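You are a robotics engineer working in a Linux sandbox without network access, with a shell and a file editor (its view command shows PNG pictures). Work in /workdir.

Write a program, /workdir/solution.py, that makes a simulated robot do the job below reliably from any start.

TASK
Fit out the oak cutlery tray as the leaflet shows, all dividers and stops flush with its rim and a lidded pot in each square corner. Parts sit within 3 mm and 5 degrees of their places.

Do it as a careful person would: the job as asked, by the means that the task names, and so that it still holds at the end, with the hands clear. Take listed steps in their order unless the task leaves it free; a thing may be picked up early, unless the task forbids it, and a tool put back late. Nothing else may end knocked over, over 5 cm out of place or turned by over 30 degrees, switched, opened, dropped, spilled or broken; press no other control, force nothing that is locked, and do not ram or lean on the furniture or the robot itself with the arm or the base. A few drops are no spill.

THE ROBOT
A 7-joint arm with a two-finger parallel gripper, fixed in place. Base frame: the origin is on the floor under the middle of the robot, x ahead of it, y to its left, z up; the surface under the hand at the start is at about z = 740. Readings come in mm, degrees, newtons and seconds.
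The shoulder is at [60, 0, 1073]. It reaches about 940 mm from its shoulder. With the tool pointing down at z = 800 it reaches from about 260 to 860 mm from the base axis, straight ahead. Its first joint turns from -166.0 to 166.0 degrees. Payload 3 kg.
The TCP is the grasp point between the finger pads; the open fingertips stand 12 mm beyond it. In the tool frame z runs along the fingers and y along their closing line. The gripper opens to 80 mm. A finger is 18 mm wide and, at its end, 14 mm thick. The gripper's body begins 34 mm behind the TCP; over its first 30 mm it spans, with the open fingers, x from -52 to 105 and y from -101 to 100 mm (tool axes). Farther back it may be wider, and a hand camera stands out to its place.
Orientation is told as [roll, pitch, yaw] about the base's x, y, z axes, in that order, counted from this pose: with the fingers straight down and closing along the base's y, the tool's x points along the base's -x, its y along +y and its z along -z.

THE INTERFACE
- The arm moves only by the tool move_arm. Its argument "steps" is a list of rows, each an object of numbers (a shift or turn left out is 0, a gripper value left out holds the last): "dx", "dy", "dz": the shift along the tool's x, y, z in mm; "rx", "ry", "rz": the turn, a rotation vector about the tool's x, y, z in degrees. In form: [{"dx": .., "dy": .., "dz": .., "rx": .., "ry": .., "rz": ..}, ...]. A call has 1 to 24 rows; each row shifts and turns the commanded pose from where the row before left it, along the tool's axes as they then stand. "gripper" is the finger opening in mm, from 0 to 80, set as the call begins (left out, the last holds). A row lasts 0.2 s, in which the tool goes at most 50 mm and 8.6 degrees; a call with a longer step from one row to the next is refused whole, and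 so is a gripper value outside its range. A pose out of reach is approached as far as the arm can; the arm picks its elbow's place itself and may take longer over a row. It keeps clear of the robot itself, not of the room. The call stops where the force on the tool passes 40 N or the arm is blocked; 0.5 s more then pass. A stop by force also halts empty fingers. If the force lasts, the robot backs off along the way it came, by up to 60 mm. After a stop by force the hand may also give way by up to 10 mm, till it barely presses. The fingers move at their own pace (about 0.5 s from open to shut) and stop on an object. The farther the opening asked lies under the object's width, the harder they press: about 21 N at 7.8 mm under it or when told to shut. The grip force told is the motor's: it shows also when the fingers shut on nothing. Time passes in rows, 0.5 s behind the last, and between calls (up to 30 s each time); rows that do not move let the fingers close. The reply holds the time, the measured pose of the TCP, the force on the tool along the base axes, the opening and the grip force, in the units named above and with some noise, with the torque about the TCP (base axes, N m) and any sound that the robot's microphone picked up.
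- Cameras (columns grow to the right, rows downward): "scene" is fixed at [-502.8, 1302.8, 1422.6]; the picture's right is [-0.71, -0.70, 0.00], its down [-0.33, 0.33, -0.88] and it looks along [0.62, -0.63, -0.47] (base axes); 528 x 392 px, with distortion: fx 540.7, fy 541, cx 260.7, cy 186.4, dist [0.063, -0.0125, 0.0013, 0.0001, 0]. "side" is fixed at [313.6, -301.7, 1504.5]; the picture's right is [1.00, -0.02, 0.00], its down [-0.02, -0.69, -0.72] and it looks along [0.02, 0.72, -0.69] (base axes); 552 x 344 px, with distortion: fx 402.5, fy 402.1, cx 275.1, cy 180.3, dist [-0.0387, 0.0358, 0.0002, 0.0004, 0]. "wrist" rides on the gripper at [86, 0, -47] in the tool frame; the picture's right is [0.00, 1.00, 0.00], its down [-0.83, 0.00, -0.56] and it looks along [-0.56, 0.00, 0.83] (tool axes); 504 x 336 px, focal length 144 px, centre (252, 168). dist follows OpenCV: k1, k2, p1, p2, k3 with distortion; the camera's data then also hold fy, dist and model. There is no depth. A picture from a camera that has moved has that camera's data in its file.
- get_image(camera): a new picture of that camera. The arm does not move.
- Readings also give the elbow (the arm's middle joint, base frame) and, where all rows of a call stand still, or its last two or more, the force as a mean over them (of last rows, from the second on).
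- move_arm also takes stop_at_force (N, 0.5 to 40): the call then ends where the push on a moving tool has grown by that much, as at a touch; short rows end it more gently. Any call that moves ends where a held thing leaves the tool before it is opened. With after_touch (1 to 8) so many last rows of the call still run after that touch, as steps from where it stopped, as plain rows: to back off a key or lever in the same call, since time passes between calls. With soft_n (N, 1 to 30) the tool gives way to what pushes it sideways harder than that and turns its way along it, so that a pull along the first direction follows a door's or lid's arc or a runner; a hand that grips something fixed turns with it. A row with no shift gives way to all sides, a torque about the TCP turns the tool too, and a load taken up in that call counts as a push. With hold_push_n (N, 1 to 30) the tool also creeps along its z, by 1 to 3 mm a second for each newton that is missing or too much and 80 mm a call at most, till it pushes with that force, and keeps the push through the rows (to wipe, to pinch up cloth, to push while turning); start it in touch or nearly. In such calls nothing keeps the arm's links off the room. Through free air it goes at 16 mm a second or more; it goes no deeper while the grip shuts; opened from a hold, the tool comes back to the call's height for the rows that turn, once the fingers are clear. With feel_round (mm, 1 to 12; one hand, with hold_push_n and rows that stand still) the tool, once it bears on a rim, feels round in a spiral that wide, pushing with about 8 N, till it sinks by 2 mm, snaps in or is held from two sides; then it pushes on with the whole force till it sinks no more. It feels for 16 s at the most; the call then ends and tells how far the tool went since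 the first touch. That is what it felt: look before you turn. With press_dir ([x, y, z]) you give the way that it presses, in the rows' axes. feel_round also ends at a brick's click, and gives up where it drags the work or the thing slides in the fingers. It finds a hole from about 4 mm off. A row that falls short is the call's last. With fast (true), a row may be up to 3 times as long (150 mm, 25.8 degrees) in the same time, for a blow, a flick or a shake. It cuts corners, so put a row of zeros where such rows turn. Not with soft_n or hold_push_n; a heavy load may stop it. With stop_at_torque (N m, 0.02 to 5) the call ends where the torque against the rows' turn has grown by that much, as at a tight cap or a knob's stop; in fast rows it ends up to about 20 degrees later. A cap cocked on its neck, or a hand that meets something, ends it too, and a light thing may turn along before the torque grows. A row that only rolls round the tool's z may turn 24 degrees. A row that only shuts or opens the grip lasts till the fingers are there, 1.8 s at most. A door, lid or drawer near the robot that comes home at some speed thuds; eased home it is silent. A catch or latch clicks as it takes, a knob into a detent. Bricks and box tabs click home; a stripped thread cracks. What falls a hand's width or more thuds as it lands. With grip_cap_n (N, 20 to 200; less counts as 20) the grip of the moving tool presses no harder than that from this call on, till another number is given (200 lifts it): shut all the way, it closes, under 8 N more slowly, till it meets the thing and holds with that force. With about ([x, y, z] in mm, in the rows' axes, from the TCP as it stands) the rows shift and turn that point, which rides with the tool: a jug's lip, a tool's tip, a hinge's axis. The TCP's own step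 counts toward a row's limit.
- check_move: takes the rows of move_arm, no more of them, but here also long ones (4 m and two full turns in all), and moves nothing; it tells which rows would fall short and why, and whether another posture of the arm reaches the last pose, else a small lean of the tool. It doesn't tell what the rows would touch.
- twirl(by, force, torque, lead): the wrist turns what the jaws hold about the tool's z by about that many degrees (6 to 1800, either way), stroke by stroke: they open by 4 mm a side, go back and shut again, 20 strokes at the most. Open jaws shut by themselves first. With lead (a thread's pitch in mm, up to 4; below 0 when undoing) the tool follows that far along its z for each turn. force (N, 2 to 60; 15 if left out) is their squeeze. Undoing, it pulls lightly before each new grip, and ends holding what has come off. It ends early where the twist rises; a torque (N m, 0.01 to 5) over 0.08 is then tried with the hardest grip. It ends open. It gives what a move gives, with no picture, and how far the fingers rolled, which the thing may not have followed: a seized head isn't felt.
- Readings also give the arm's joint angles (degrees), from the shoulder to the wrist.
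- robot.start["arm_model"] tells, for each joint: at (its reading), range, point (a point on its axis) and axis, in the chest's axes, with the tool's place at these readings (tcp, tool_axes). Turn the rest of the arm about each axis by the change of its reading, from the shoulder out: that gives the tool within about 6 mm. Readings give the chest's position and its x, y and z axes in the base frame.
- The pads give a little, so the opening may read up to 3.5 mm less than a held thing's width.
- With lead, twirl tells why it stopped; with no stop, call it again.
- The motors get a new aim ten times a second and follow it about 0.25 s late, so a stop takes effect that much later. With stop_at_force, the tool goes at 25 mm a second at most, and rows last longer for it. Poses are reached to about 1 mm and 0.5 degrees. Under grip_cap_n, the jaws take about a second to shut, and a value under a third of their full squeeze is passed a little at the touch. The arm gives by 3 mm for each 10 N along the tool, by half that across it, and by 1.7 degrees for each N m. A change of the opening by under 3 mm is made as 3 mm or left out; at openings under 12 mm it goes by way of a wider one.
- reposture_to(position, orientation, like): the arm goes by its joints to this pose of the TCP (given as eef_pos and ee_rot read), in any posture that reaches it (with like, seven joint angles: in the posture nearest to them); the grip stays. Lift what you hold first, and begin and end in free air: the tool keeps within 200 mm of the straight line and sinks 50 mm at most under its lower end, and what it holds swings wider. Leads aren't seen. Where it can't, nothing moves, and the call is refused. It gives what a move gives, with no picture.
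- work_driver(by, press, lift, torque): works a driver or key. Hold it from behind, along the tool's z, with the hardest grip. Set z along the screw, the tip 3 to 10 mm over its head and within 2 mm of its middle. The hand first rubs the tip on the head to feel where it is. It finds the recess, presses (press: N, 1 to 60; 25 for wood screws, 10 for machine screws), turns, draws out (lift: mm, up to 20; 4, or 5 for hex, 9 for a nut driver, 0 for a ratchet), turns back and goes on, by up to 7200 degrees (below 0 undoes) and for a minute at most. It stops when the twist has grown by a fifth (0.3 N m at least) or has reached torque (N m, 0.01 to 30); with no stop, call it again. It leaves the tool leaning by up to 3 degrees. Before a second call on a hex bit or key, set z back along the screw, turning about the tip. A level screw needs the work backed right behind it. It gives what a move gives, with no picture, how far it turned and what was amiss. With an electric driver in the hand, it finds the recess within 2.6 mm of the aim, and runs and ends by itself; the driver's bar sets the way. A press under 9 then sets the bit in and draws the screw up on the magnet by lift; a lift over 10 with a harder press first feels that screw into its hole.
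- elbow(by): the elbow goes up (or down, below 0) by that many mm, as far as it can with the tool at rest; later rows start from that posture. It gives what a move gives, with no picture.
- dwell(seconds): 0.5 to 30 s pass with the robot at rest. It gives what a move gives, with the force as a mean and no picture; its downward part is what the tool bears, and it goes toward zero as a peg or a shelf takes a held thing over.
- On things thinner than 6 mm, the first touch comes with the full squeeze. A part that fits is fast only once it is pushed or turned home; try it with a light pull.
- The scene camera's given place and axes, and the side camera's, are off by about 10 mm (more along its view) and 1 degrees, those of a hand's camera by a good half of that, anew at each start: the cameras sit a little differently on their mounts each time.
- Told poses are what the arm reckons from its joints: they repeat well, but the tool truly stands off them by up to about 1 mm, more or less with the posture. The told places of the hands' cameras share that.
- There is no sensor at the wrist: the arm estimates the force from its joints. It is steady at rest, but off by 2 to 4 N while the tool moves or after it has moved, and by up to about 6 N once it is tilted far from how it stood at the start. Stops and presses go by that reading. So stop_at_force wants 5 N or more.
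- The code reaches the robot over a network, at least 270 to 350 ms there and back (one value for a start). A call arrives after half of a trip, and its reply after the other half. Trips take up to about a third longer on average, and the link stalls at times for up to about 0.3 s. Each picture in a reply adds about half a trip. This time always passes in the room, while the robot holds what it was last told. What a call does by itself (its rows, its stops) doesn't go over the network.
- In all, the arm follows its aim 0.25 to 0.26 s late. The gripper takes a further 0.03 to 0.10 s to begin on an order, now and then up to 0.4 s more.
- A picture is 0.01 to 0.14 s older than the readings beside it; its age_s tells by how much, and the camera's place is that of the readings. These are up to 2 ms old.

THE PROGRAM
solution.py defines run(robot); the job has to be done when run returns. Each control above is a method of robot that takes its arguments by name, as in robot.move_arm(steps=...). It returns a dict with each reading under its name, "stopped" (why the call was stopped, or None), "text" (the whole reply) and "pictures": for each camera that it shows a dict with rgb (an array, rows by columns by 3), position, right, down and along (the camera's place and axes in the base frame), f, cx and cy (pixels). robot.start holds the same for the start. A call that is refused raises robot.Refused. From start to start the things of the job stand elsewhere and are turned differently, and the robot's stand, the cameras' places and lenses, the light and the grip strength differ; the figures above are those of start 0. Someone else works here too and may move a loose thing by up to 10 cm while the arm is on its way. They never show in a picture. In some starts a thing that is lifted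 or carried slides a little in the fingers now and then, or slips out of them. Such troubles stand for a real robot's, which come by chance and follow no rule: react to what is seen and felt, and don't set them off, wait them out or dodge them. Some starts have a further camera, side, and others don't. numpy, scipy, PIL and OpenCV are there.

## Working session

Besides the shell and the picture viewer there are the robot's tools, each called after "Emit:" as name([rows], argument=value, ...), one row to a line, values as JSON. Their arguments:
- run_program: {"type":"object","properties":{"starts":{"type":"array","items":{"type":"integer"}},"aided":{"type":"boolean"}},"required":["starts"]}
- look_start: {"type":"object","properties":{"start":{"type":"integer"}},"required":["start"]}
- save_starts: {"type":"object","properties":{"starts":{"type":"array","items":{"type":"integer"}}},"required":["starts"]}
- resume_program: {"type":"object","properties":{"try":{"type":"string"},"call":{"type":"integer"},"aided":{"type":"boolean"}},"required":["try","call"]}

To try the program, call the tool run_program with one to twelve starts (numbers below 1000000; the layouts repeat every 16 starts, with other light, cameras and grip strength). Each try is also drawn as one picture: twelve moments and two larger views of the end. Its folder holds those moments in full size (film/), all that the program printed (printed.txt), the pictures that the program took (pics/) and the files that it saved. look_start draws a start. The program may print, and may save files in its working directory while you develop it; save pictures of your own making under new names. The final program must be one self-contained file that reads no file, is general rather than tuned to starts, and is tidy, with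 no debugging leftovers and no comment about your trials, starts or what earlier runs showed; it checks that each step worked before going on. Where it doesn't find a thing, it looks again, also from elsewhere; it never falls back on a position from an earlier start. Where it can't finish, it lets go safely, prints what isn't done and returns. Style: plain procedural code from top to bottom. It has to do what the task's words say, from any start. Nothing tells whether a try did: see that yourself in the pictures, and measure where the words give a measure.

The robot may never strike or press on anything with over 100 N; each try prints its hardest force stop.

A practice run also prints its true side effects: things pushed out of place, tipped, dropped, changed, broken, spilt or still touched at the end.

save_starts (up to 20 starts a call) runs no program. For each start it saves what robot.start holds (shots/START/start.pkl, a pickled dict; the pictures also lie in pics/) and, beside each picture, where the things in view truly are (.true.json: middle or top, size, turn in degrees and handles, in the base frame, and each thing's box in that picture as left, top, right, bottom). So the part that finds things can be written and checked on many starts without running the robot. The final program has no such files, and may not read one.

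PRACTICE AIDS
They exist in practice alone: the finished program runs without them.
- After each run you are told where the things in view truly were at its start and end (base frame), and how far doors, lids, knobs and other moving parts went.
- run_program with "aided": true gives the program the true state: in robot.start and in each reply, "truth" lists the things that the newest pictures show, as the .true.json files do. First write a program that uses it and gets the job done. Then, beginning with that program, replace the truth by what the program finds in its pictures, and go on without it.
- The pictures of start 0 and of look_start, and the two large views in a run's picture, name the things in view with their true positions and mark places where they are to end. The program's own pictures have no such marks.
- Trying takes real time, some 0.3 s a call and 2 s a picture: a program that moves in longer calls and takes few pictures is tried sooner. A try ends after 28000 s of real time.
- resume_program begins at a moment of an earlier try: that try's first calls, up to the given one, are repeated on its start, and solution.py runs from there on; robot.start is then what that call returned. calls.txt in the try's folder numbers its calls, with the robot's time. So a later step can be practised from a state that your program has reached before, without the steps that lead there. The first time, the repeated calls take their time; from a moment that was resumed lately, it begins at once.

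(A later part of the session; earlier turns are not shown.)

```bash
cd /workdir/dev; cat c_find.py d_arm.py e_survey.py
```

```text
# ---------------------------------------------------------------- finding things


def tones(rgb):
    """Warmth and brightness, both logarithmic and counted from the table's."""
    logs = np.log(rgb + 4)
    return logs[..., 0] - logs[..., 2] - state["table colour"][0], logs[..., 1] - state["table colour"][1]


def colours(view, points, hand_margin=6.0, others=()):
    """Warmth and brightness at these points, and which of them are in sight."""
    uv, seen = pixels(view, carry(inv(camera(view)), points))
    seen[seen] = ~hidden(view, points[seen], others, hand_margin)
    return *tones(sample(view["rgb"], uv)), seen


def plan_points(frame, half_x, half_y, cell):
    xs, ys = span(half_x, cell), span(half_y, cell)
    return carry(frame, lattice(xs, ys, [0.0])), (len(xs), len(ys))


def rectangles(value, cell, size, ring, angles):
    """For each cell of a plan, how well a rectangle around it stands out from its border, and at what angle."""
    offsets = span(norm(size) / 2 + 1.5 * ring, cell)
    grid, best = lattice(offsets, offsets), np.full(value.shape, -np.inf, np.float32)
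    best_angle = np.zeros(value.shape)
    for angle in angles:
        beyond = (np.abs(grid @ turn(z=angle)[:2, :2]) - np.array(size) / 2).max(1)
        inner = np.clip(0.5 - beyond / cell, 0, 1)
        border = np.clip(0.5 - (beyond - ring) / cell, 0, 1) - inner
        kernel = (inner / inner.sum() - border / border.sum()).reshape(len(offsets), -1)
        score = cv2.filter2D(value.astype(np.float32), -1, kernel.astype(np.float32), borderType=cv2.BORDER_CONSTANT)
        best_angle[score > best] = angle
        best = np.maximum(best, score)
    return best.ravel(), best_angle.ravel()


def peaks(score, points, count, apart):
    score, found = score.copy(), []
    for _ in range(count):
        found.append(score.argmax())
        score[norm(points - points[found[-1]], axis=1) < apart] = -np.inf
    return found


def guess_trays(views, count):
    """The likeliest poses of the tray, as the most oak-coloured rectangles within the arm's reach."""
    points, size = plan_points(shift(z=TABLE + RIM + 5), 1000, 1000, 8)
    value, sights = np.ones(len(points)), np.zeros(len(points))
    for view in views:
        warmth, _, seen = colours(view, points, 12.0)
        neutral = np.percentile(np.log((view["rgb"][..., 0] + 4) / (view["rgb"][..., 2] + 4)), 30)
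        value[seen] = np.clip((warmth[seen] + state["table colour"][0] - neutral - 0.3) / 0.15, -1, value[seen])
        sights += seen
    value = (value * np.minimum(sights / min(len(views), 2), 1)).reshape(size)
    score, angle = rectangles(value, 8, (342, 282), 24, np.arange(0, 180, 3))
    score[np.abs(norm(points[:, :2], axis=1) - 580) > 280] = -np.inf
    return [shift(*points[i, :2], TABLE) @ turn(z=angle[i]) for i in peaks(score, points, count, 45)]


def steps_of(x=(0,), y=(0,), z=(0,), roll=(0,), pitch=(0,), yaw=(0,)):
    return lattice(x, y, z, roll, pitch, yaw).astype(float)


def fit_tray(tray, views, wide):
    """Fits the tray's edges from a guess that is up to about `wide` off."""
    for half in (wide, wide / 2):
        xy = span(half, half / 8)
        steps = steps_of(xy, xy, span(half * 0.7, half / 8), yaw=span(half / 8, half / 32))
        tray["pose"] = tray["pose"] @ as_pose(search(tray, views, steps))
        support = refine(tray, views, (10, 10, 10, 2, 2, 2), (4, 3, 3, 2, 2))
    return support


def calibrate(tray, views):
    """Fits the hand camera's mount together with the tray, which is seen from several sides."""
    own = [new_thing("tray", tray["pose"]) for _ in views]
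    for thing, view in zip(own, views):
        fit_tray(thing, [view], 28)
    sights = [inv(camera(view)) @ thing["pose"] for thing, view in zip(own, views)]
    level = shift(*tray["pose"][:2, 3], TABLE) @ turn(z=heading(tray["pose"]))

    def misfit(p):
        to_tray = inv(level @ shift(p[0], p[1]) @ turn(z=p[2]))
        gaps = [as_step(to_tray @ view["told"] @ as_pose(p[3:]) @ sight) for view, sight in zip(views, sights)]
        return (np.array(gaps + [p[3:] / 20]) * [1, 1, 1, 3, 3, 3]).ravel()

    p = least_squares(misfit, least_squares(misfit, np.zeros(9), loss="soft_l1").x, loss="cauchy").x
    tray["pose"], state["mount"] = level @ shift(p[0], p[1]) @ turn(z=p[2]), as_pose(p[3:])
    for reach in (3, 2, 2, 2):
        by_thing, by_camera, offset, support = map(np.concatenate, zip(*[equations(tray, v, reach) for v in views]))
        step = np.linalg.lstsq(np.c_[by_thing[:, [0, 1, 5]], by_camera], offset, rcond=None)[0]
        tray["pose"] = tray["pose"] @ shift(step[0], step[1]) @ turn(z=step[2])
        state["mount"] = state["mount"] @ as_pose(step[3:])
    return support.mean(), (norm(misfit(p).reshape(-1, 6), axis=1) < 5)[:-1].mean()


def orient_tray(tray, views):
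    """Turns the tray's frame so that the housings in its short walls are where the pictures show them."""
    def housings(pose):
        thing, found = new_thing("tray", pose), []
        for view in views:
            x, y, z = np.abs(outline(thing, view)["point"].T)
            found += list(equations(thing, view, 2)[3][(x > 150) & (x < 166) & (y < 100) & (z > 8) & (z < 48)])
        return np.mean(found)

    tray["pose"] = max((tray["pose"], tray["pose"] @ turn(z=180)), key=housings)


def learn_table_colour(tray, views):
    points = plan_points(tray["pose"], 560, 170, 8)[0]
    points = points[~covers(tray, points, 10)]
    warmth, light, seen = map(np.concatenate, zip(*[colours(view, points, others=[tray]) for view in views]))
    counts, edges = np.histogram(warmth[seen], np.arange(-1, 1, 0.02))
    usual = edges[np.convolve(counts, np.ones(5), "same").argmax()] + 0.01
    state["table colour"] += usual, np.median(light[seen & (np.abs(warmth - usual) < 0.05)])


def covers(thing, points, margin):
    """Which points lie over or under the thing."""
    flat = turn(z=-heading(placed(thing)))
    own, points = carry(flat @ placed(thing), corners(bounds(thing["kind"])))[:, :2], carry(flat, points)[:, :2]
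    return ((points > own.min(0) - margin) & (points < own.max(0) + margin)).all(1)


def oak(warmth, light):
    return warmth / 0.45 + np.minimum(light + 0.3, 0) / 1.2


def maple(warmth, light):
    return np.minimum(warmth / 0.3, 2 + light / 0.5)


def brass(warmth, light):
    return (warmth - 0.3) / 0.3


def walnut(warmth, light):
    return np.minimum(-light / 1.2, 2 + warmth / 0.2)


def not_table(warmth, light):
    return np.maximum(-warmth / 0.1, warmth / 0.3)


# For each kind: its colour, the height of the slice that is searched, and the angles to try.
LOOKS = {
    "cross": (oak, 36, np.arange(0, 180, 1.5)),
    "plain": (oak, 36, np.arange(0, 180, 1.5)),
    "pot": (walnut, 30, np.arange(0, 90, 6)),
    "stop": (walnut, 32, np.arange(0, 180, 5)),
    "lid": (maple, 8, np.arange(0, 90, 6)),
}


def steep(view, points, angle):
    """Whether the camera looks down on the points within that angle of the vertical."""
    ray = camera(view)[:3, 3] - points
    return ray[..., 2] > norm(ray, axis=-1) * np.cos(np.radians(angle))


def occupancy(points, views, cue):
    """How far the points show a colour from everywhere (0 to 1). Sights that meet known things don't count."""
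    values = [np.full(len(points), np.inf)]
    for view in views:
        eye, near = camera(view)[:3, 3], np.flatnonzero(steep(view, points, 58))
        warmth, light, seen = colours(view, points[near])
        on_table = eye + (points[near] - eye) * (eye[2] - TABLE) / (eye[2] - points[near, 2:])
        for thing in known():
            seen &= first_hit(placed(thing, view["tool"]), bounds(thing["kind"])[None], eye, on_table, 2.0) >= 1
        values.append(values[0].copy())
        values[-1][near[seen]] = np.clip(cue(warmth, light), 0, 1)[seen]
    lowest, second = np.sort(values, 0)[:2]
    return np.where(second < np.inf, 0.7 * lowest + 0.3 * second, np.where(lowest < np.inf, 0.6 * lowest, 0))


def near_views(thing, views, count=4):
    """The views that show the thing best."""
    views = [view for view in views if steep(view, placed(thing)[:3, 3], 65)]
    sizes = [len(outline(thing, view)["uv"]) for view in views]
    return [views[i] for i in np.argsort(sizes)[::-1][:count] if sizes[i] > 8]


def fit_resting(thing, views, wide):
    """Fits a thing that stands level, from a guess that is up to about `wide` off."""
    views, half = near_views(thing, views), extent(thing["kind"])[0] / 2
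    if not views:
        return 0.0
    xy, yaw = span(wide, wide / 8), np.degrees(min(wide / half, 0.25)) * span(0.8, 0.8 / 6)
    thing["pose"] = thing["pose"] @ as_pose(search(thing, views, steps_of(xy, xy, yaw=yaw)))
    if half > 100:
        thing["pose"] = thing["pose"] @ as_pose(search(thing, views, steps_of(span(4 * wide, 0.7))))
    return refine(thing, views, (3, 3, 0.3, 0.1, 0.1, 3))


def judge(kind, pose, views):
    """Fits a thing near a guess, and scores its edges and its colour."""
    if kind in HALF_LENGTH:
        guesses, wide = [new_thing(kind, pose @ shift(z=RACK_LIFT))], 5
    else:
        guesses, wide = [new_thing(kind, pose @ turn(z=angle)) for angle in (0, 22, -22, 45)], 12
    thing = max(guesses, key=lambda guess: fit_resting(guess, views, wide))
    support = [fit_resting(thing, views, reach) for reach in (wide * 0.7, 3)][-1]
    cue, height, _ = LOOKS[kind]
    points = lattice(extent(kind)[0] / 2 * np.array([-0.95, -0.9, -0.85, 0.85, 0.9, 0.95]), [-1, 1], [height])
    colour = occupancy(carry(thing["pose"], points - [0, 0, thing["pose"][2, 3] - TABLE]), views, cue).reshape(2, -1).mean(1).min()
    if kind == "lid":
        colour = min(colour, occupancy(carry(thing["pose"], lattice([-2, 2], [-2, 2], [22])), views, brass).mean())
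    thing["dbg"] = support, colour  #D
    thing["score"] = (support - 0.2) * min(1.0, colour / 0.5) ** 2
    return thing


def find_parts(kind, count, views, frame, half_x, half_y):
    """Looks for that many parts of a kind in a stretch of the table; lists those found among the things."""
    cue, height, angles = LOOKS[kind]
    points, size = plan_points(frame @ shift(z=height), half_x, half_y, 3)
    score, angle = rectangles(occupancy(points, views, cue).reshape(size), 3, extent(kind)[:2], 12, angles)
    for thing in state["things"]:
        score[covers(thing, points, 22)] = -np.inf
    guesses, found = [], []
    for _ in range(count + 5):
        best = score.argmax()
        pose = shift(*points[best, :2], TABLE) @ turn(z=heading(frame) + angle[best])
        score[covers(new_thing(kind, pose), points, (extent(kind)[0] / 2, 25))] = -np.inf
        guesses.append(judge(kind, pose, views))
    guesses.sort(key=lambda thing: -thing["score"])
    log(kind, [(t["score"], *t["dbg"], *as_step(inv(state["tray"]["pose"]) @ t["pose"])[:2].round().astype(int)) for t in guesses[:count + 2]])  #D
    for thing in guesses:
        middle = carry(thing["pose"], lattice(span(0.4, 0.1) * extent(kind)[0], [0], [0]))
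        if thing["score"] > 0.02 and len(found) < count and not any(covers(t, middle, 4).any() for t in state["things"]):
            state["things"].append(thing)
            found.append(thing)
    return found

# ---------------------------------------------------------------- moving the arm

SHOULDER, TWISTS = np.array([60.0, 0.0, 1073.0]), (-110, 203)
CAMERA_AND_WRIST = np.array([box(26, 108, -40, 40, -90, -34), box(-60, 60, -60, 60, -270, -100)], float)
FOREARM_END = np.array([turn(z=angle)[:3, :3] @ [135, 0, z] for angle in range(0, 360, 15) for z in (-170, -250)])


class Setback(Exception):
    """A step did not work out."""


def held():
    return [thing for thing in state["things"] if thing["on"] == "hand"]


def note(reply):
    """Keeps a reply's readings; tells whether the call ran to its end."""
    tool = shift(*reply["eef_pos"])
    tool[:3, :3] = Rotation.from_euler("xyz", reply["ee_rot"], degrees=True).as_matrix()
    state.update(tool=tool @ FINGERS_DOWN, opening=reply["gripper_width"], joints=reply["joint angles"])
    state["reply"] = reply  #D
    if reply["stopped"] or "aim" not in state:
        state["aim"] = state["tool"]
        log("stopped:", (reply["stopped"] or "")[:60], reply["ft_force"], reply["eef_pos"])  #D
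    for part in held():
        if state["opening"] < part["grip"]["width"] - part["grip"]["slack"] - 1.5:
            part.update(on="table", pose=placed(part, state["tool"]), lost=True)
            raise Setback("it slipped out of the fingers")
    return not reply["stopped"]


def move(robot, *poses, pace=45.0, **options):
    """Takes the tool through the poses in straight lines, `pace` mm to a row; False if it was stopped."""
    waypoints = [state["aim"]]
    for pose in poses:
        start = waypoints[-1]
        change = as_step(inv(start) @ pose)
        count = int(max(norm(change[:3]), norm(change[3:]) * 5.5) / pace) + 1
        waypoints += [start @ as_pose(change * (i + 1) / count) for i in range(count)]
    for first in range(0, len(waypoints) - 1, 24):
        stretch = waypoints[first:first + 25]
        rows = [dict(zip(("dx", "dy", "dz", "rx", "ry", "rz"), as_step(inv(a) @ b).tolist()))
                for a, b in zip(stretch, stretch[1:])]
        state["aim"] = stretch[-1]
        if not note(robot.move_arm(steps=rows, **options)):
            return False
    return True


def set_fingers(robot, opening):
    note(robot.move_arm(steps=[{}, {}, {}], gripper=opening))


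def rise(robot, height, pace=20.0, **options):
    return move(robot, shift(z=height) @ state["aim"], pace=pace, **options)


def look(robot):
    """A picture of the hand camera, with the arm at rest. Also keeps the reckoned aim from drifting."""
    note(robot.dwell(seconds=0.5))
    drift = as_step(inv(state["aim"]) @ state["tool"])
    if np.abs(drift).max() > 1.5: log("drift", drift)  #D
    state["aim"] = state["aim"] @ as_pose(drift - 0.75 * np.clip(drift, -1, 1))
    view = make_view(robot.get_image(camera="wrist")["pictures"]["wrist"], opening=state["opening"])
    view["tool"] = view["told"] @ state["camera to tool"]
    view["n"] = robot.count() - 1  #D
    return view


def bearing(pose):
    return np.degrees(np.arctan2(pose[1, 3] - SHOULDER[1], pose[0, 3] - SHOULDER[0]))


def distance(pose):
    return norm(pose[:2, 3] - SHOULDER[:2])


def twist(tool):
    """The hand's turn about the vertical; 0 with its camera toward the robot."""
    return wrap(heading(tool) - bearing(tool) - 45) + 45


def posture(tool):
    """With the elbow right on top: how far the wrist lies beyond easy reach, and the angles of its three joints."""
    along, offset = tool[:3, 2], np.r_[tool[:2, 3] - SHOULDER[:2], 0] / distance(tool)
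    for _ in range(4):
        wrist = tool[:3, 3] - 210 * along - 88 * offset - SHOULDER
        reach, radius = norm(wrist), norm(wrist[:2])
        slope = np.arcsin(wrist[2] / reach) - np.arccos(min(1.0, reach / 786 + 60.6 / reach)) - 0.212
        forearm = np.array([*wrist[:2] / radius * np.cos(slope), np.sin(slope)])
        offset = forearm - (forearm @ along) * along
        offset /= norm(offset) + 1e-9
    sideways = (along[1] * wrist[0] - along[0] * wrist[1]) / radius
    swivel = np.arctan2(sideways, (forearm[2] * (forearm @ along) - along[2]) / np.cos(slope))
    roll = np.degrees(np.arctan2(-offset @ tool[:3, 1], -offset @ tool[:3, 0]))
    return reach - 704, abs(np.degrees(swivel)), np.degrees(np.arccos(forearm @ along)), roll


def strain(tool):
    """How awkward the pose is for the arm; infinite where it doesn't reach or the wrist is at a limit."""
    (beyond, swivel, bend, roll), upright = posture(tool), twist(tool)
    roll = upright + wrap(roll - upright)
    margins = np.array([14 - beyond, 135 - swivel, bend - swivel / 4, 170 - bend,
                        min(roll, upright) - TWISTS[0], TWISTS[1] - max(roll, upright)])
    if margins.min() < 0 or tool[2, 2] > 0.1:
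        return np.inf
    return abs(roll - 30) / 100 + np.maximum(0, [54, 45, 15, 15, 12, 12] - margins).sum() / 10 + 4 * max(0.0, beyond)


def within_reach(tool):
    """The pose, drawn toward the robot or pushed away from it as far as the arm needs."""
    push = max(0.0, 310 - distance(tool)) - 1.1 * max(0.0, posture(tool)[0])
    return shift(*turn(z=bearing(tool))[:3, 0] * push) @ tool


def top(thing):
    return carry(placed(thing), corners(bounds(thing["kind"])))[:, 2].max()


def outermost(tool):
    """The corners of the hand and of what it holds, with the tool at this pose."""
    points = [FOREARM_END] + [corners(block) for block in (*hand_boxes(state["opening"]), *CAMERA_AND_WRIST)]
    points += [carry(part["pose"], corners(bounds(part["kind"]))) for part in held()]
    return carry(tool, np.concatenate(points))


def in_front(tool):
    """The pose, drawn forward till it is clear of the leaflet, which leans back behind the tray."""
    if "site" not in state:
        return tool
    _, behind, height = carry(inv(state["site"]), outermost(tool)).T
    return shift(*state["site"][:3, 1] * min(0.0, (150 + height / 2 - behind).min())) @ tool


def unwind(robot):
    """High above the table, takes the arm by its joints back to its usual posture, with the fingers down."""
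    state["aim"] = state["tool"]
    move(robot, within_reach(shift(z=max(0.0, TABLE + 400 - state["aim"][2, 3])) @ state["aim"]), pace=20)
    angle = np.clip(bearing(state["tool"]), -140, 140)
    position = carry(shift(*SHOULDER) @ turn(z=angle), [400, 0, 100])
    note(robot.reposture_to(position=position.tolist(), orientation=[0, 0, wrap(angle + 30)], like=[angle, -10, 0, 110, 0, 70, -30]))
    state["aim"] = state["tool"]
    log("unwound", state["joints"])  #D


def route(start, target):
    """Poses from one to the other. A hand that leans far is set upright for the way."""
    stations = [np.r_[pose[:3, 3], twist(pose), as_step(turn(z=-heading(pose)) @ pose @ FINGERS_DOWN)[3:]]
                for pose in (start, target)]
    if max(lean(start), lean(target)) > 40 and np.abs(stations[1] - stations[0]).max() > 60:
        stations[1:1] = [station * [1, 1, 1, 1, 0, 0, 0] for station in stations]
    poses = [start]
    for a, b in zip(stations, stations[1:]):
        for values in np.linspace(a, b, int(np.abs((b - a) / [80, 80, 80, 14, 14, 14, 14]).max()) + 2)[1:]:
            place = shift(*values[:3])
            poses.append(place @ turn(z=bearing(place) + values[3]) @ turn(*values[4:]) @ FINGERS_DOWN)
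    return poses


def travel(robot, target, **options):
    """Goes to the pose above all known things and in front of the leaflet; with a load, low and gently."""
    if abs(state["joints"][2]) > 75 and not held():
        unwind(robot)
    level = max([TABLE + POT] + [top(t) for t in state["things"] if t["on"] != "hand"]) + (18 if held() else 70)
    path = [within_reach(shift(z=max(0.0, level - outermost(pose)[:, 2].min())) @ pose)
            for pose in route(state["aim"], target)]
    if len(path) > 2:
        path = path[:1] + [within_reach(in_front(pose)) for pose in path] + path[-1:]
    if not move(robot, *path, target, pace=20 if held() else 45, **options):
        raise Setback("the arm was stopped on its way")
    if norm((state["tool"] - target)[:3, 3]) > 15:
        log("short", state["joints"], as_step(inv(target) @ state["tool"]))  #D
        unwind(robot)
        raise Setback("the arm fell short")


def look_from(robot, frame, x, y, height, yaw):
    """A picture with the camera over that place of the frame, looking down and toward `yaw`."""
    eye, to_tool = frame @ shift(x, y, height) @ turn(z=yaw), FINGERS_DOWN @ shift(-86, 0, 47)
    wanted = twist(eye @ to_tool)
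    travel(robot, within_reach(in_front(eye @ turn(z=np.clip(wanted, TWISTS[0] + 8, TWISTS[1] - 8) - wanted) @ to_tool)))
    return look(robot)


def settle(robot, target, points, tolerance):
    """Brings points that ride with the tool to where the target pose puts them, as seen from above.

    The arm stops a little differently each time, so it comes in anew until it stands well.
    """
    level = turn(z=-heading(target))
    for attempt in range(25):
        move(robot, target, target, target)
        error = carry(level @ state["tool"], points) - carry(level @ target, points)
        if (np.abs(error[:, :2]) <= np.array(tolerance) * (1 + attempt / 15)).all():
            break
        state["aim"] = state["aim"] @ as_pose(as_step(inv(target) @ state["tool"]) / (attempt + 2))
        move(robot, shift(z=2) @ target @ shift(2, 2) @ turn(z=1))
    log("settle", attempt, np.abs(error).max(0))  #D

# ---------------------------------------------------------------- surveying the table

TABLE_PLAN = (620, 170, 10)


def spot_tray(robot, frame):
    """Looks at a place from above and gives the tray that fits best there, and the views."""
    frame = shift(*frame[:2, 3], TABLE) @ turn(z=bearing(frame))
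    views = [look_from(robot, frame, -130, y, 340, 0) for y in (-220, 220, 0)]
    trays = [new_thing("tray", pose) for pose in guess_trays(views, 2)]
    return max(trays, key=lambda tray: fit_tray(tray, views[-1:], 24)), views


def circle(robot, centre, height, radius):
    frame = shift(*centre[:2, 3], TABLE) @ turn(z=bearing(centre))
    return [look_from(robot, frame @ turn(z=yaw), -radius, 0, height, 0) for yaw in (-80, 0, 90, 175)]


def find_tray(robot):
    """Finds the tray, and with it the hand camera's true mount and the table's colour."""
    pictures = robot.start["pictures"]
    views = [make_view(p, state["tool"] if name == "wrist" else None, state["opening"]) for name, p in pictures.items()]
    places = guess_trays(views, 1) + [turn(z=angle) @ shift(580) for angle in (0, 45, -45, 90, -90)]
    for place in places:
        state["mount"] = np.eye(4)
        tray, views = spot_tray(robot, place)
        views += circle(robot, tray["pose"], 240, 125)
        support, agreeing = calibrate(tray, views)
        log("tray", support, agreeing, as_step(state["mount"]), as_step(tray["pose"]))  #D
        if support > 0.35 and agreeing > 0.7:
            orient_tray(tray, views)
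            state.update({"tray": tray, "site": tray["pose"], "things": [tray], "least support": 0.64 * support})
            learn_table_colour(tray, views)
            return
    raise Setback("the tray is nowhere to be seen")


def slot_contrast(plank, views, x, side, rows, facing):
    """How far a slot-wide strip of a plank differs from the wood before and after it.

    rows are (y, z) places on the face whose normal is `facing`; side mirrors them.
    """
    points = np.array([[x + dx, y * side, z] for dx in (-11, -8, -1.5, 1.5, 8, 11) for y, z in rows])
    others, total, weights = [t for t in state["things"] if t is not plank], 0.0, 1e-3
    for view in views:
        warmth, light, seen = (a.reshape(3, 2, -1) for a in colours(view, carry(plank["pose"], points), others=others))
        clear, ray = seen.all((0, 1)), carry(inv(plank["pose"]), camera(view)[:3, 3]) - points.mean(0)
        squarely = ray * [1, side, 1] @ facing / norm(ray)
        if clear.any() and squarely > 0.15:
            before, middle, after = np.stack([warmth, light], -1)[:, :, clear].mean((1, 2))
            weight = clear.sum() * squarely * (200 / norm(ray)) ** 4
            total, weights = total + weight * np.sqrt(max(0, (middle - before) @ (middle - after))), weights + weight
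    return total / weights


def tell_dividers(robot, planks, kinds, views):
    """Turns the long dividers' frames so that the notch is at +x, and tells them apart by their grooves."""
    def notch(plank, x):
        return max(slot_contrast(plank, views, x, side, [(4, 15), (4, 17), (4, 19)], (0, 1, 0)) for side in (1, -1))

    def groove(plank, side):
        return (slot_contrast(plank, views, STOP_Y, side, [(4, z) for z in range(20, 42, 5)], (0, 1, 0))
                + slot_contrast(plank, views, STOP_Y, side, [(2.2, 43.8), (3, 43.5)], (0, 0, 1)))

    for plank in planks:
        log("notch", notch(plank, CROSS_Y), notch(plank, -CROSS_Y))  #D
        plank["pose"] = plank["pose"] @ turn(z=180 * (notch(plank, -CROSS_Y) > notch(plank, CROSS_Y)))
    views = views + [look_from(robot, plank["pose"], STOP_Y - 25, 0, 150, 0) for plank in planks]
    marks = [{"plain": 0, "left": groove(p, 1) - groove(p, -1), "right": groove(p, -1) - groove(p, 1)} for p in planks]
    log("grooves", [(groove(p, 1), groove(p, -1)) for p in planks])  #D
    best = max(itertools.permutations(kinds, len(planks)), key=lambda order: sum(m[k] for m, k in zip(marks, order)))
    for plank, kind in zip(planks, best):
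        plank["kind"] = kind


def map_table(views):
    """Notes where the table bears nothing but the listed parts."""
    points = plan_points(state["site"], *TABLE_PLAN)[0]
    in_sight = occupancy(points, views, lambda warmth, light: np.ones_like(warmth)) > 0.9
    under_parts = np.any([covers(thing, points, 25) for thing in known()], 0)
    state["bare table"] = under_parts | (in_sight & (occupancy(points, views, not_table) < 0.4))


def survey(robot):
    """Looks over the table on both sides of the tray and lists the parts."""
    frame = state["site"]
    state["views"] = views = [look_from(robot, frame, x, y, 250, yaw) for x, y, yaw in (
        (560, -70, 180), (480, 120, 180), (300, 110, 180), (400, -40, 180), (470, -170, 90), (320, -170, 90),
        (170, -170, 90), (-160, -140, 90), (-300, -170, 90), (-450, -120, 90), (-300, 60, 180), (-140, 60, 180))]
    racks = []
    for kind, count in (("cross", 1), ("plain", 4), ("pot", 2), ("stop", 2), ("lid", 2)):
        found = find_parts(kind, count, views, frame @ shift(0, 70), 620, 280)
        for part in found if kind in HALF_LENGTH else ():
            yaw = heading(frame) + wrap(heading(inv(frame) @ part["pose"]) - 45, 180) + 45
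            racks.append(new_thing(kind + " rack", shift(*part["pose"][:2, 3], TABLE) @ turn(z=yaw)))
        if kind == "plain":
            tell_dividers(robot, found, ("plain", *LONG), views)
    learn_colours(views)
    state["things"] += racks
    map_table(views)
    log([(t["kind"], round(heading(inv(frame) @ placed(t)))) for t in state["things"]])  #D
```

```bash
cd /workdir/dev; cat f_again.py
```

```text
# ---------------------------------------------------------------- finding things again

BLURS, DIRECTIONS = (6.0, 3.0, 1.5, 0.8), 12
SHADES = ((0.7, 0.0), (0.2, 0.45), (0.1, 0.9))
SIDES = [np.eye(4), turn(x=180), turn(x=90), turn(x=-90), turn(y=90), turn(y=-90)]


def find_tray_again(robot):
    """Finds the tray near where it was; what is in it has gone with it."""
    tray = state["tray"]
    found, views = spot_tray(robot, tray["pose"])
    found["pose"] = found["pose"] @ turn(z=180 * (abs(heading(inv(tray["pose"]) @ found["pose"])) > 90))
    views += circle(robot, found["pose"], 240, 125)
    fits = []
    for pose in (tray["pose"], found["pose"]):
        tray["pose"] = shift(*pose[:2, 3], TABLE) @ turn(z=heading(pose))
        fits.append((fit_tray(tray, views, 12), tray["pose"]))
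    support, tray["pose"] = max(fits, key=lambda fit: fit[0])
    log("tray again", [(s, as_step(p)) for s, p in fits])  #D
    if support < state["least support"]:
        raise Setback("the tray is nowhere to be seen")
    tray["lost"] = False


def palette(warmth, light):
    """How common each colour is among these."""
    counts = np.histogram2d(light, warmth, 60, [[-4, 2], [-1.5, 1.5]])[0]
    return cv2.GaussianBlur(counts / max(counts.sum(), 1), (0, 0), sigmaX=0.9, sigmaY=2.0).astype(np.float32)


def learn_colours(views):
    """Keeps the palette of each kind of part, in the light and in the shade."""
    for kind in {thing["kind"] for thing in known(state["tray"])}:
        found = [np.zeros((0, 2))]
        for part, view in itertools.product([thing for thing in known() if thing["kind"] == kind], views):
            if steep(view, part["pose"][:3, 3], 60):
                warmth, light, seen = colours(view, carry(part["pose"], edge_samples(kind)["inner"]), others=known(part))
                found.append(np.c_[warmth, light][seen])
        warmth, light = np.concatenate(found).T
        state["palettes"][kind] = sum(share * palette(warmth, light - shade) for share, shade in SHADES)


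def colour_evidence(view, kind, labels):
    """How much more each pixel's colour speaks for the part than for what should be seen there (-1 to 1).

    labels tell the pixels of the known things apart; 0 is the table, and -1 what lies beyond it.
    """
    warmth, light = tones(view["rgb"])
    bins, usual = np.dstack([(warmth + 1.5) * 20, (light + 4) * 10]) - 0.5, np.zeros(labels.shape)
    for label in np.unique(labels):
        same = labels == max(label, 0)
        usual[labels == label] = sample(palette(warmth[same], light[same]), bins[labels == label])
    own = sample(state["palettes"][kind], bins) if kind in state["palettes"] else 1e-3
    return np.tanh(np.log((own + 1e-4) / (usual + 1e-3)) / 2)


def stray_edges(view):
    """The picture's edges that no known thing accounts for, by blur and direction."""
    logs = np.log(view["rgb"] + 8)
    gx, gy = (cv2.Sobel(logs, -1, *order, scale=1 / 4) for order in ((1, 0), (0, 1)))
    xx, yy, xy = ((a * b).sum(2) for a, b in ((gx, gx), (gy, gy), (gx, gy)))
    strength, angle = np.sqrt(xx + yy), np.arctan2(2 * xy, xx - yy) / 2
    uv, across = np.dstack(np.indices(angle.shape)[::-1]), np.dstack([np.cos(angle), np.sin(angle)])
    ridge = (strength >= sample(strength, uv + across)) & (strength > sample(strength, uv - across))
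    edges = ridge * strength ** 2 / (strength ** 2 + 0.2 ** 2)
    lines = [outline(thing, view) for thing in known()]
    spots, normals = (np.concatenate([line[key] for line in lines]) for key in ("uv", "normal"))
    maps = []
    for direction in np.arange(DIRECTIONS) * np.pi / DIRECTIONS:
        normal = np.array([np.cos(direction), np.sin(direction)])
        own = (edges * np.abs(across @ normal) ** 30).astype(np.float32)
        for spot in spots[np.abs(normals @ normal) > 0.9]:
            ends = [np.rint(16 * (spot + side * normal[::-1] * [-3, 3])).astype(int).tolist() for side in (-1, 1)]
            cv2.line(own, *ends, 0.0, 2, shift=4)
        maps.append([2.5 * blur * (cv2.GaussianBlur(own, (0, 0), blur) - cv2.GaussianBlur(own, (0, 0), 3 * blur + 3))
                     for blur in BLURS])
    return np.tanh(np.swapaxes(maps, 0, 1))


def clues(view, kind):
    """What a picture tells of a part in an unknown pose, and the depth from which on it would be hidden."""
    uv = np.dstack(np.indices(view["rgb"].shape[:2])[::-1])[::2, ::2]
    rays = np.dstack([(uv - view["centre"]) / view["focal"], np.ones(uv.shape[:2])])
    eye, points = camera(view)[:3, 3], carry(camera(view), rays.reshape(-1, 3))
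    hits = [first_hit(placed(thing), SHAPES[thing["kind"]]["boxes"], eye, points, -0.5) for thing in known()]
    hits = np.array([np.full(len(points), 1e6), first_hit(view["tool"], hand_boxes(view["opening"]), eye, points, 3.0), *hits])
    below = eye + (points - eye) * (eye[2] - TABLE) / np.maximum(eye[2] - points[:, 2:], 1e-3)
    beyond = (np.abs(carry(inv(state["site"]), below)[:, :2]) > [620, 180]).any(1) & (hits.argmin(0) == 0)
    depth, labels = (cv2.resize(np.float32(values).reshape(uv.shape[:2]), view["rgb"].shape[1::-1], interpolation=cv2.INTER_NEAREST)
                     for values in (hits.min(0), hits.argmin(0) - beyond))
    return {"view": view, "depth": depth, "edges": stray_edges(view), "colour": colour_evidence(view, kind, labels)}


@functools.lru_cache(None)
def edge_samples(kind):
    """Some 120 of a shape's edge points, evenly spread, and points a little inside them. A lid's knob counts too."""
    keys, shape = ("point", "along", "face_a", "face_b"), SHAPES[kind]
    table = np.stack([shape[key] for key in keys], 1)[::len(shape["point"]) // 120]
    if kind == "lid":
        rim = np.array([[KNOB / 2, 0, LID_TOP], [0, 1, 0], [1, 0, 0], [0, 0, 1]])
        table = np.concatenate([table, [carry(turn(z=angle), rim) for angle in range(0, 360, 12)]])
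    samples = dict(zip(keys, table.astype(np.float32).swapaxes(0, 1)))
    return {**samples, "inner": samples["point"] - 2.5 * (samples["face_a"] + samples["face_b"])}


def carry_all(poses, points):
    return points @ poses[:, :3, :3].transpose(0, 2, 1) + poses[:, None, :3, 3]


def likeness(kind, poses, all_clues, heights, level):
    """How well a part in each of the poses accounts for the pictures, without sinking into anything.

    What seems to lie behind the tray counts for less, as it may be a drawing in the leaflet.
    """
    shape, poses = edge_samples(kind), poses.astype(np.float32)
    point, inner, score = shape["point"], shape["inner"], np.zeros(len(poses))
    for clue in all_clues:
        view = clue["view"]
        to_camera = inv(camera(view)).astype(np.float32) @ poses
        eye = -(to_camera[:, None, :3, 3] @ to_camera[:, :3, :3])[:, 0]
        facing = np.any([eye @ face.T > (point * face).sum(1) for face in (shape["face_a"], shape["face_b"])], 0)
        q, d = carry_all(to_camera, point), shape["along"] @ to_camera[:, :3, :3].transpose(0, 2, 1)
        angle = np.arctan2(q[..., 0] * d[..., 2] - d[..., 0] * q[..., 2], d[..., 1] * q[..., 2] - q[..., 1] * d[..., 2])
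        direction = np.rint(angle * DIRECTIONS / np.pi).astype(int) % DIRECTIONS
        for at, image, weight in ((q, None, 1.0), (carry_all(to_camera, inner[::2]), clue["colour"], 0.5)):
            u, v = np.moveaxis(np.rint(at[..., :2] / np.maximum(at[..., 2:], 1) * view["focal"] + view["centre"]).astype(int), -1, 0)
            seen = (u > 0) & (u < clue["depth"].shape[1]) & (v > 0) & (v < clue["depth"].shape[0])
            u, v = u * seen, v * seen
            seen &= at[..., 2] < clue["depth"][v, u]
            values = facing * clue["edges"][level][direction, v, u] if image is None else image[v, u]
            score += weight * (values * seen).sum(1) / len(point) / len(all_clues)
    room = clearance(heights, carry_all(poses, inner))
    x, y, _ = carry(inv(state["site"]), carry_all(poses, bounds(kind)).mean(1)).T
    astray = ((np.abs(x) > 720) | (np.abs(y - 70) > 280)) + 0.1 * ((np.abs(x) < 320) & (y > 150))
    return score + np.clip(room, -10, 0).mean(1) / 10 - np.maximum(0, room.min(1) - 22) / 100 - astray


def scatter(kind, pose, spread, count, heights, random):
    """Poses in which a part that was last known at `pose` might have come to rest."""
    middle, scale = bounds(kind).mean(0), random.choice([0.15, 0.5, 1, 1.5], (count, 1))
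    sides = np.array([side[:3, :3] for side in SIDES])[random.choice(6, count, p=[0.3, 0.1, 0.2, 0.2, 0.1, 0.1])]
    tilts = random.normal(size=(count, 3)) * [25, 600 / extent(kind)[0] + 8, 0] * random.choice([0, 0.4, 1], (count, 1))
    yaws = heading(pose) + random.normal(size=(count, 1)) * (20 + spread / 3 + 2000 / extent(kind)[0]) * scale
    poses = np.tile(np.eye(4), (count, 1, 1))
    poses[:, :3, :3] = (Rotation.from_euler("z", yaws, degrees=True) * Rotation.from_rotvec(tilts, degrees=True)).as_matrix() @ sides
    poses[:, :3, 3] = carry(pose, middle) + random.normal(size=(count, 3)) * spread * scale - poses[:, :3, :3] @ middle
    room = clearance(heights, carry_all(poses, edge_samples(kind)["point"])).min(1)
    poses[:, 2, 3] += random.uniform(0, 18, count) * random.choice([0, 1], count) - room
    return poses


def jitter(kind, poses, size, random):
    """The poses, each changed at random by about `size` mm."""
    middle, (x, y, z) = bounds(kind).mean(0), extent(kind) / 2
    scale = np.r_[1 + x / 60, 1, 1, np.degrees(1 / np.array([max(y, z), x, x]))]
    steps = random.normal(size=(len(poses), 6)) * size * scale * random.choice([0.1, 1], (len(poses), 6))
    change = np.tile(np.eye(4), (len(poses), 1, 1))
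    change[:, :3, :3] = Rotation.from_rotvec(steps[:, 3:], degrees=True).as_matrix()
    change[:, :3, 3] = steps[:, :3] + middle - change[:, :3, :3] @ middle
    return poses @ change


def distinct(kind, poses, scores, count):
    """The best poses and their scores; of those that take up about the same space, only one."""
    ends, best = carry_all(poses, corners(bounds(kind))), []
    spaces, left = np.c_[ends.min(1), ends.max(1)], np.argsort(-scores)[:20 * count]
    while len(left) and len(best) < count:
        best.append(left[0])
        left = left[np.abs(spaces[left] - spaces[left[0]]).max(1) > 4]
    return poses[best], scores[best]


def variants(kind):
    """The turns that leave a part's bulk in place."""
    middle = np.array([0, 0, (LID_PLUG + LID_PLATE) / 2]) if kind == "lid" else bounds(kind).mean(0)
    turns = {"pot": SIDES, "lid": SIDES[:2]}.get(kind, SIDES[:2] + [turn(y=180), turn(z=180)])
    return [shift(*middle) @ pose @ shift(*-middle) for pose in turns]


def face_colours(part, views, face, points):
    """Warmth and brightness of points on a face (a frame with z outward), from the views that show them."""
    found = [np.zeros((0, 2))]
    for view in views:
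        eye = carry(inv(face), camera(view)[:3, 3])
        warmth, light, seen = colours(view, carry(face, points), others=known(part))
        found.append(np.c_[warmth, light][seen & (eye[2] > 0.2 * norm(eye))])
    return np.concatenate(found).T


def hollow(pot, views):
    """How much darker the pot's opening looks than its outside; a middling value if it is out of sight."""
    faces = [placed(pot) @ shift(z=POT / 2) @ side @ shift(z=POT / 2) for side in SIDES]
    points = lattice(span(25, 6.25), span(25, 6.25), [0])
    inside = face_colours(pot, views, faces[0], points[np.abs(points).max(1) < 15])[1]
    outside = np.concatenate([face_colours(pot, views, face, points[np.abs(points).max(1) > 24])[1] for face in faces])
    return np.median(outside) - np.median(inside) if len(inside) > 10 else 0.5


def knob(lid, views):
    """How much the end of the lid's knob looks like brass; a middling value if it is out of sight."""
    warmth, light = face_colours(lid, views, placed(lid) @ shift(z=LID_TOP - 3), lattice(span(2, 2), span(2, 2), [0]))
    return np.clip(np.minimum(brass(warmth, light), 2 * light + 3), 0, 1).mean() if light.size else 0.5


def right_way_round(part, views):
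    """How well the details suit the part's pose: a pot's hollow, a lid's knob, a divider's notches."""
    def notch(x, heights):
        return max(slot_contrast(part, views, x, side, [(4, z) for z in heights], (0, 1, 0)) for side in (1, -1))

    kind, below, above = part["kind"], (7, 12, 15, 18), (26, 29, 32, 37)
    if kind in LONG:
        return notch(CROSS_Y, below) - notch(CROSS_Y, above)
    if kind == "cross":
        return sum(notch(x, above) - notch(x, below) for x in LANES)
    return part["pose"][2, 2] if kind == "stop" else {"pot": hollow, "lid": knob}[kind](part, views)


def fit_variants(part, pose, views):
    """Fits the part at about that pose, the way round that its details show; gives the support and the pose."""
    def fit():
        return refine(part, views, (2, 2, 2, 3, 3, 3), (2, 2, 1.5, 1.5))

    part["pose"], ways = pose, []
    if part["kind"] != "pot":
        fit()
    for way in [part["pose"] @ variant for variant in variants(part["kind"])]:
        part["pose"] = way
        ways.append((right_way_round(part, views), way))
    part["pose"] = max(ways, key=lambda way: way[0])[1]
    return fit(), part["pose"]


def locate(part, views, spread):
    """Searches the pictures for a lost part in any pose; tells whether it is found."""
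    kind, random = part["kind"], state["random"]
    all_clues, heights = [clues(view, kind) for view in views], relief(known(part), cv2.erode)
    poses = scatter(kind, part["pose"], spread, 24000, heights, random)
    falls = np.array([shift(z=-depth) @ part["pose"] for depth in range(0, 90, 2)])
    falls = np.concatenate([falls, jitter(kind, np.repeat(falls, 30, 0), 4, random)])
    for level, (count, size) in enumerate(((500, 9), (240, 5), (90, 2.5), (30, 1.2))):
        poses = np.concatenate([poses, falls])
        scores = np.concatenate([likeness(kind, some, all_clues, heights, level) for some in np.array_split(poses, 10)])
        poses, scores = distinct(kind, poses, scores, count)
        for _ in range(6 + 3 * level):
            trials = jitter(kind, np.repeat(poses, 6, 0), size, random)
            results = likeness(kind, trials, all_clues, heights, level).reshape(-1, 6)
            better = np.flatnonzero(results.max(1) > scores)
            poses[better], scores[better] = trials[6 * better + results[better].argmax(1)], results[better].max(1)
    fits = [(score, *fit_variants(part, pose, views)) for pose, score in zip(*distinct(kind, poses, scores, 8))]
    score, support, part["pose"] = max(fits, key=lambda fit: fit[0] + fit[1] / 4)
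    log("   locate", [score], support, [(f[0], f[1]) for f in fits])  #D
    return support > state["least support"] and score + (support - state["least support"]) / 4 > 0.07


def find_again(robot, part):
    """Looks around the place where the part was lost, then farther afield, then in the tray and on both sides of it."""
    def middle():
        return part["pose"] @ shift(*bounds(part["kind"]).mean(0))

    part.update(on="table", pose=placed(part))
    last, tall = part["pose"], top(part) - TABLE + 90
    rise(robot, 20)
    elsewhere = [(state["site"] @ shift(x), 300, 150) for x in (0, 380, -380)]
    for place, height, spread in [(last, 220, 50), (last, 320, 150)] + elsewhere:
        part["pose"] = place
        views = circle(robot, middle(), max(height, tall), 0.55 * height)
        log("again", part["kind"], views[0]["n"], as_step(place))  #D
        state["snapshots"] = state.get("snapshots", []) + [snapshot(part, views)]  #D
        found = locate(part, views, spread)
        if spread > 50 or norm((part["pose"] - place)[:2, 3]) > 80:
            place = middle()
            views = circle(robot, place, max(220, top(part) - TABLE + 90), 120)
            state["snapshots"].append(snapshot(part, views))  #D
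            found = locate(part, views, 20) and norm((middle() - place)[:2, 3]) < 80
        log("found", found, as_step(part["pose"]), "up", part["pose"][2, 2], versus_truth(robot, part))  #D
        if found:
            if norm((part["pose"] - last)[:3, 3]) > 10:
                part["failed grips"] = []
            part["lost"] = False
            return
    part["pose"] = last
    raise Setback("it is nowhere to be seen")
```

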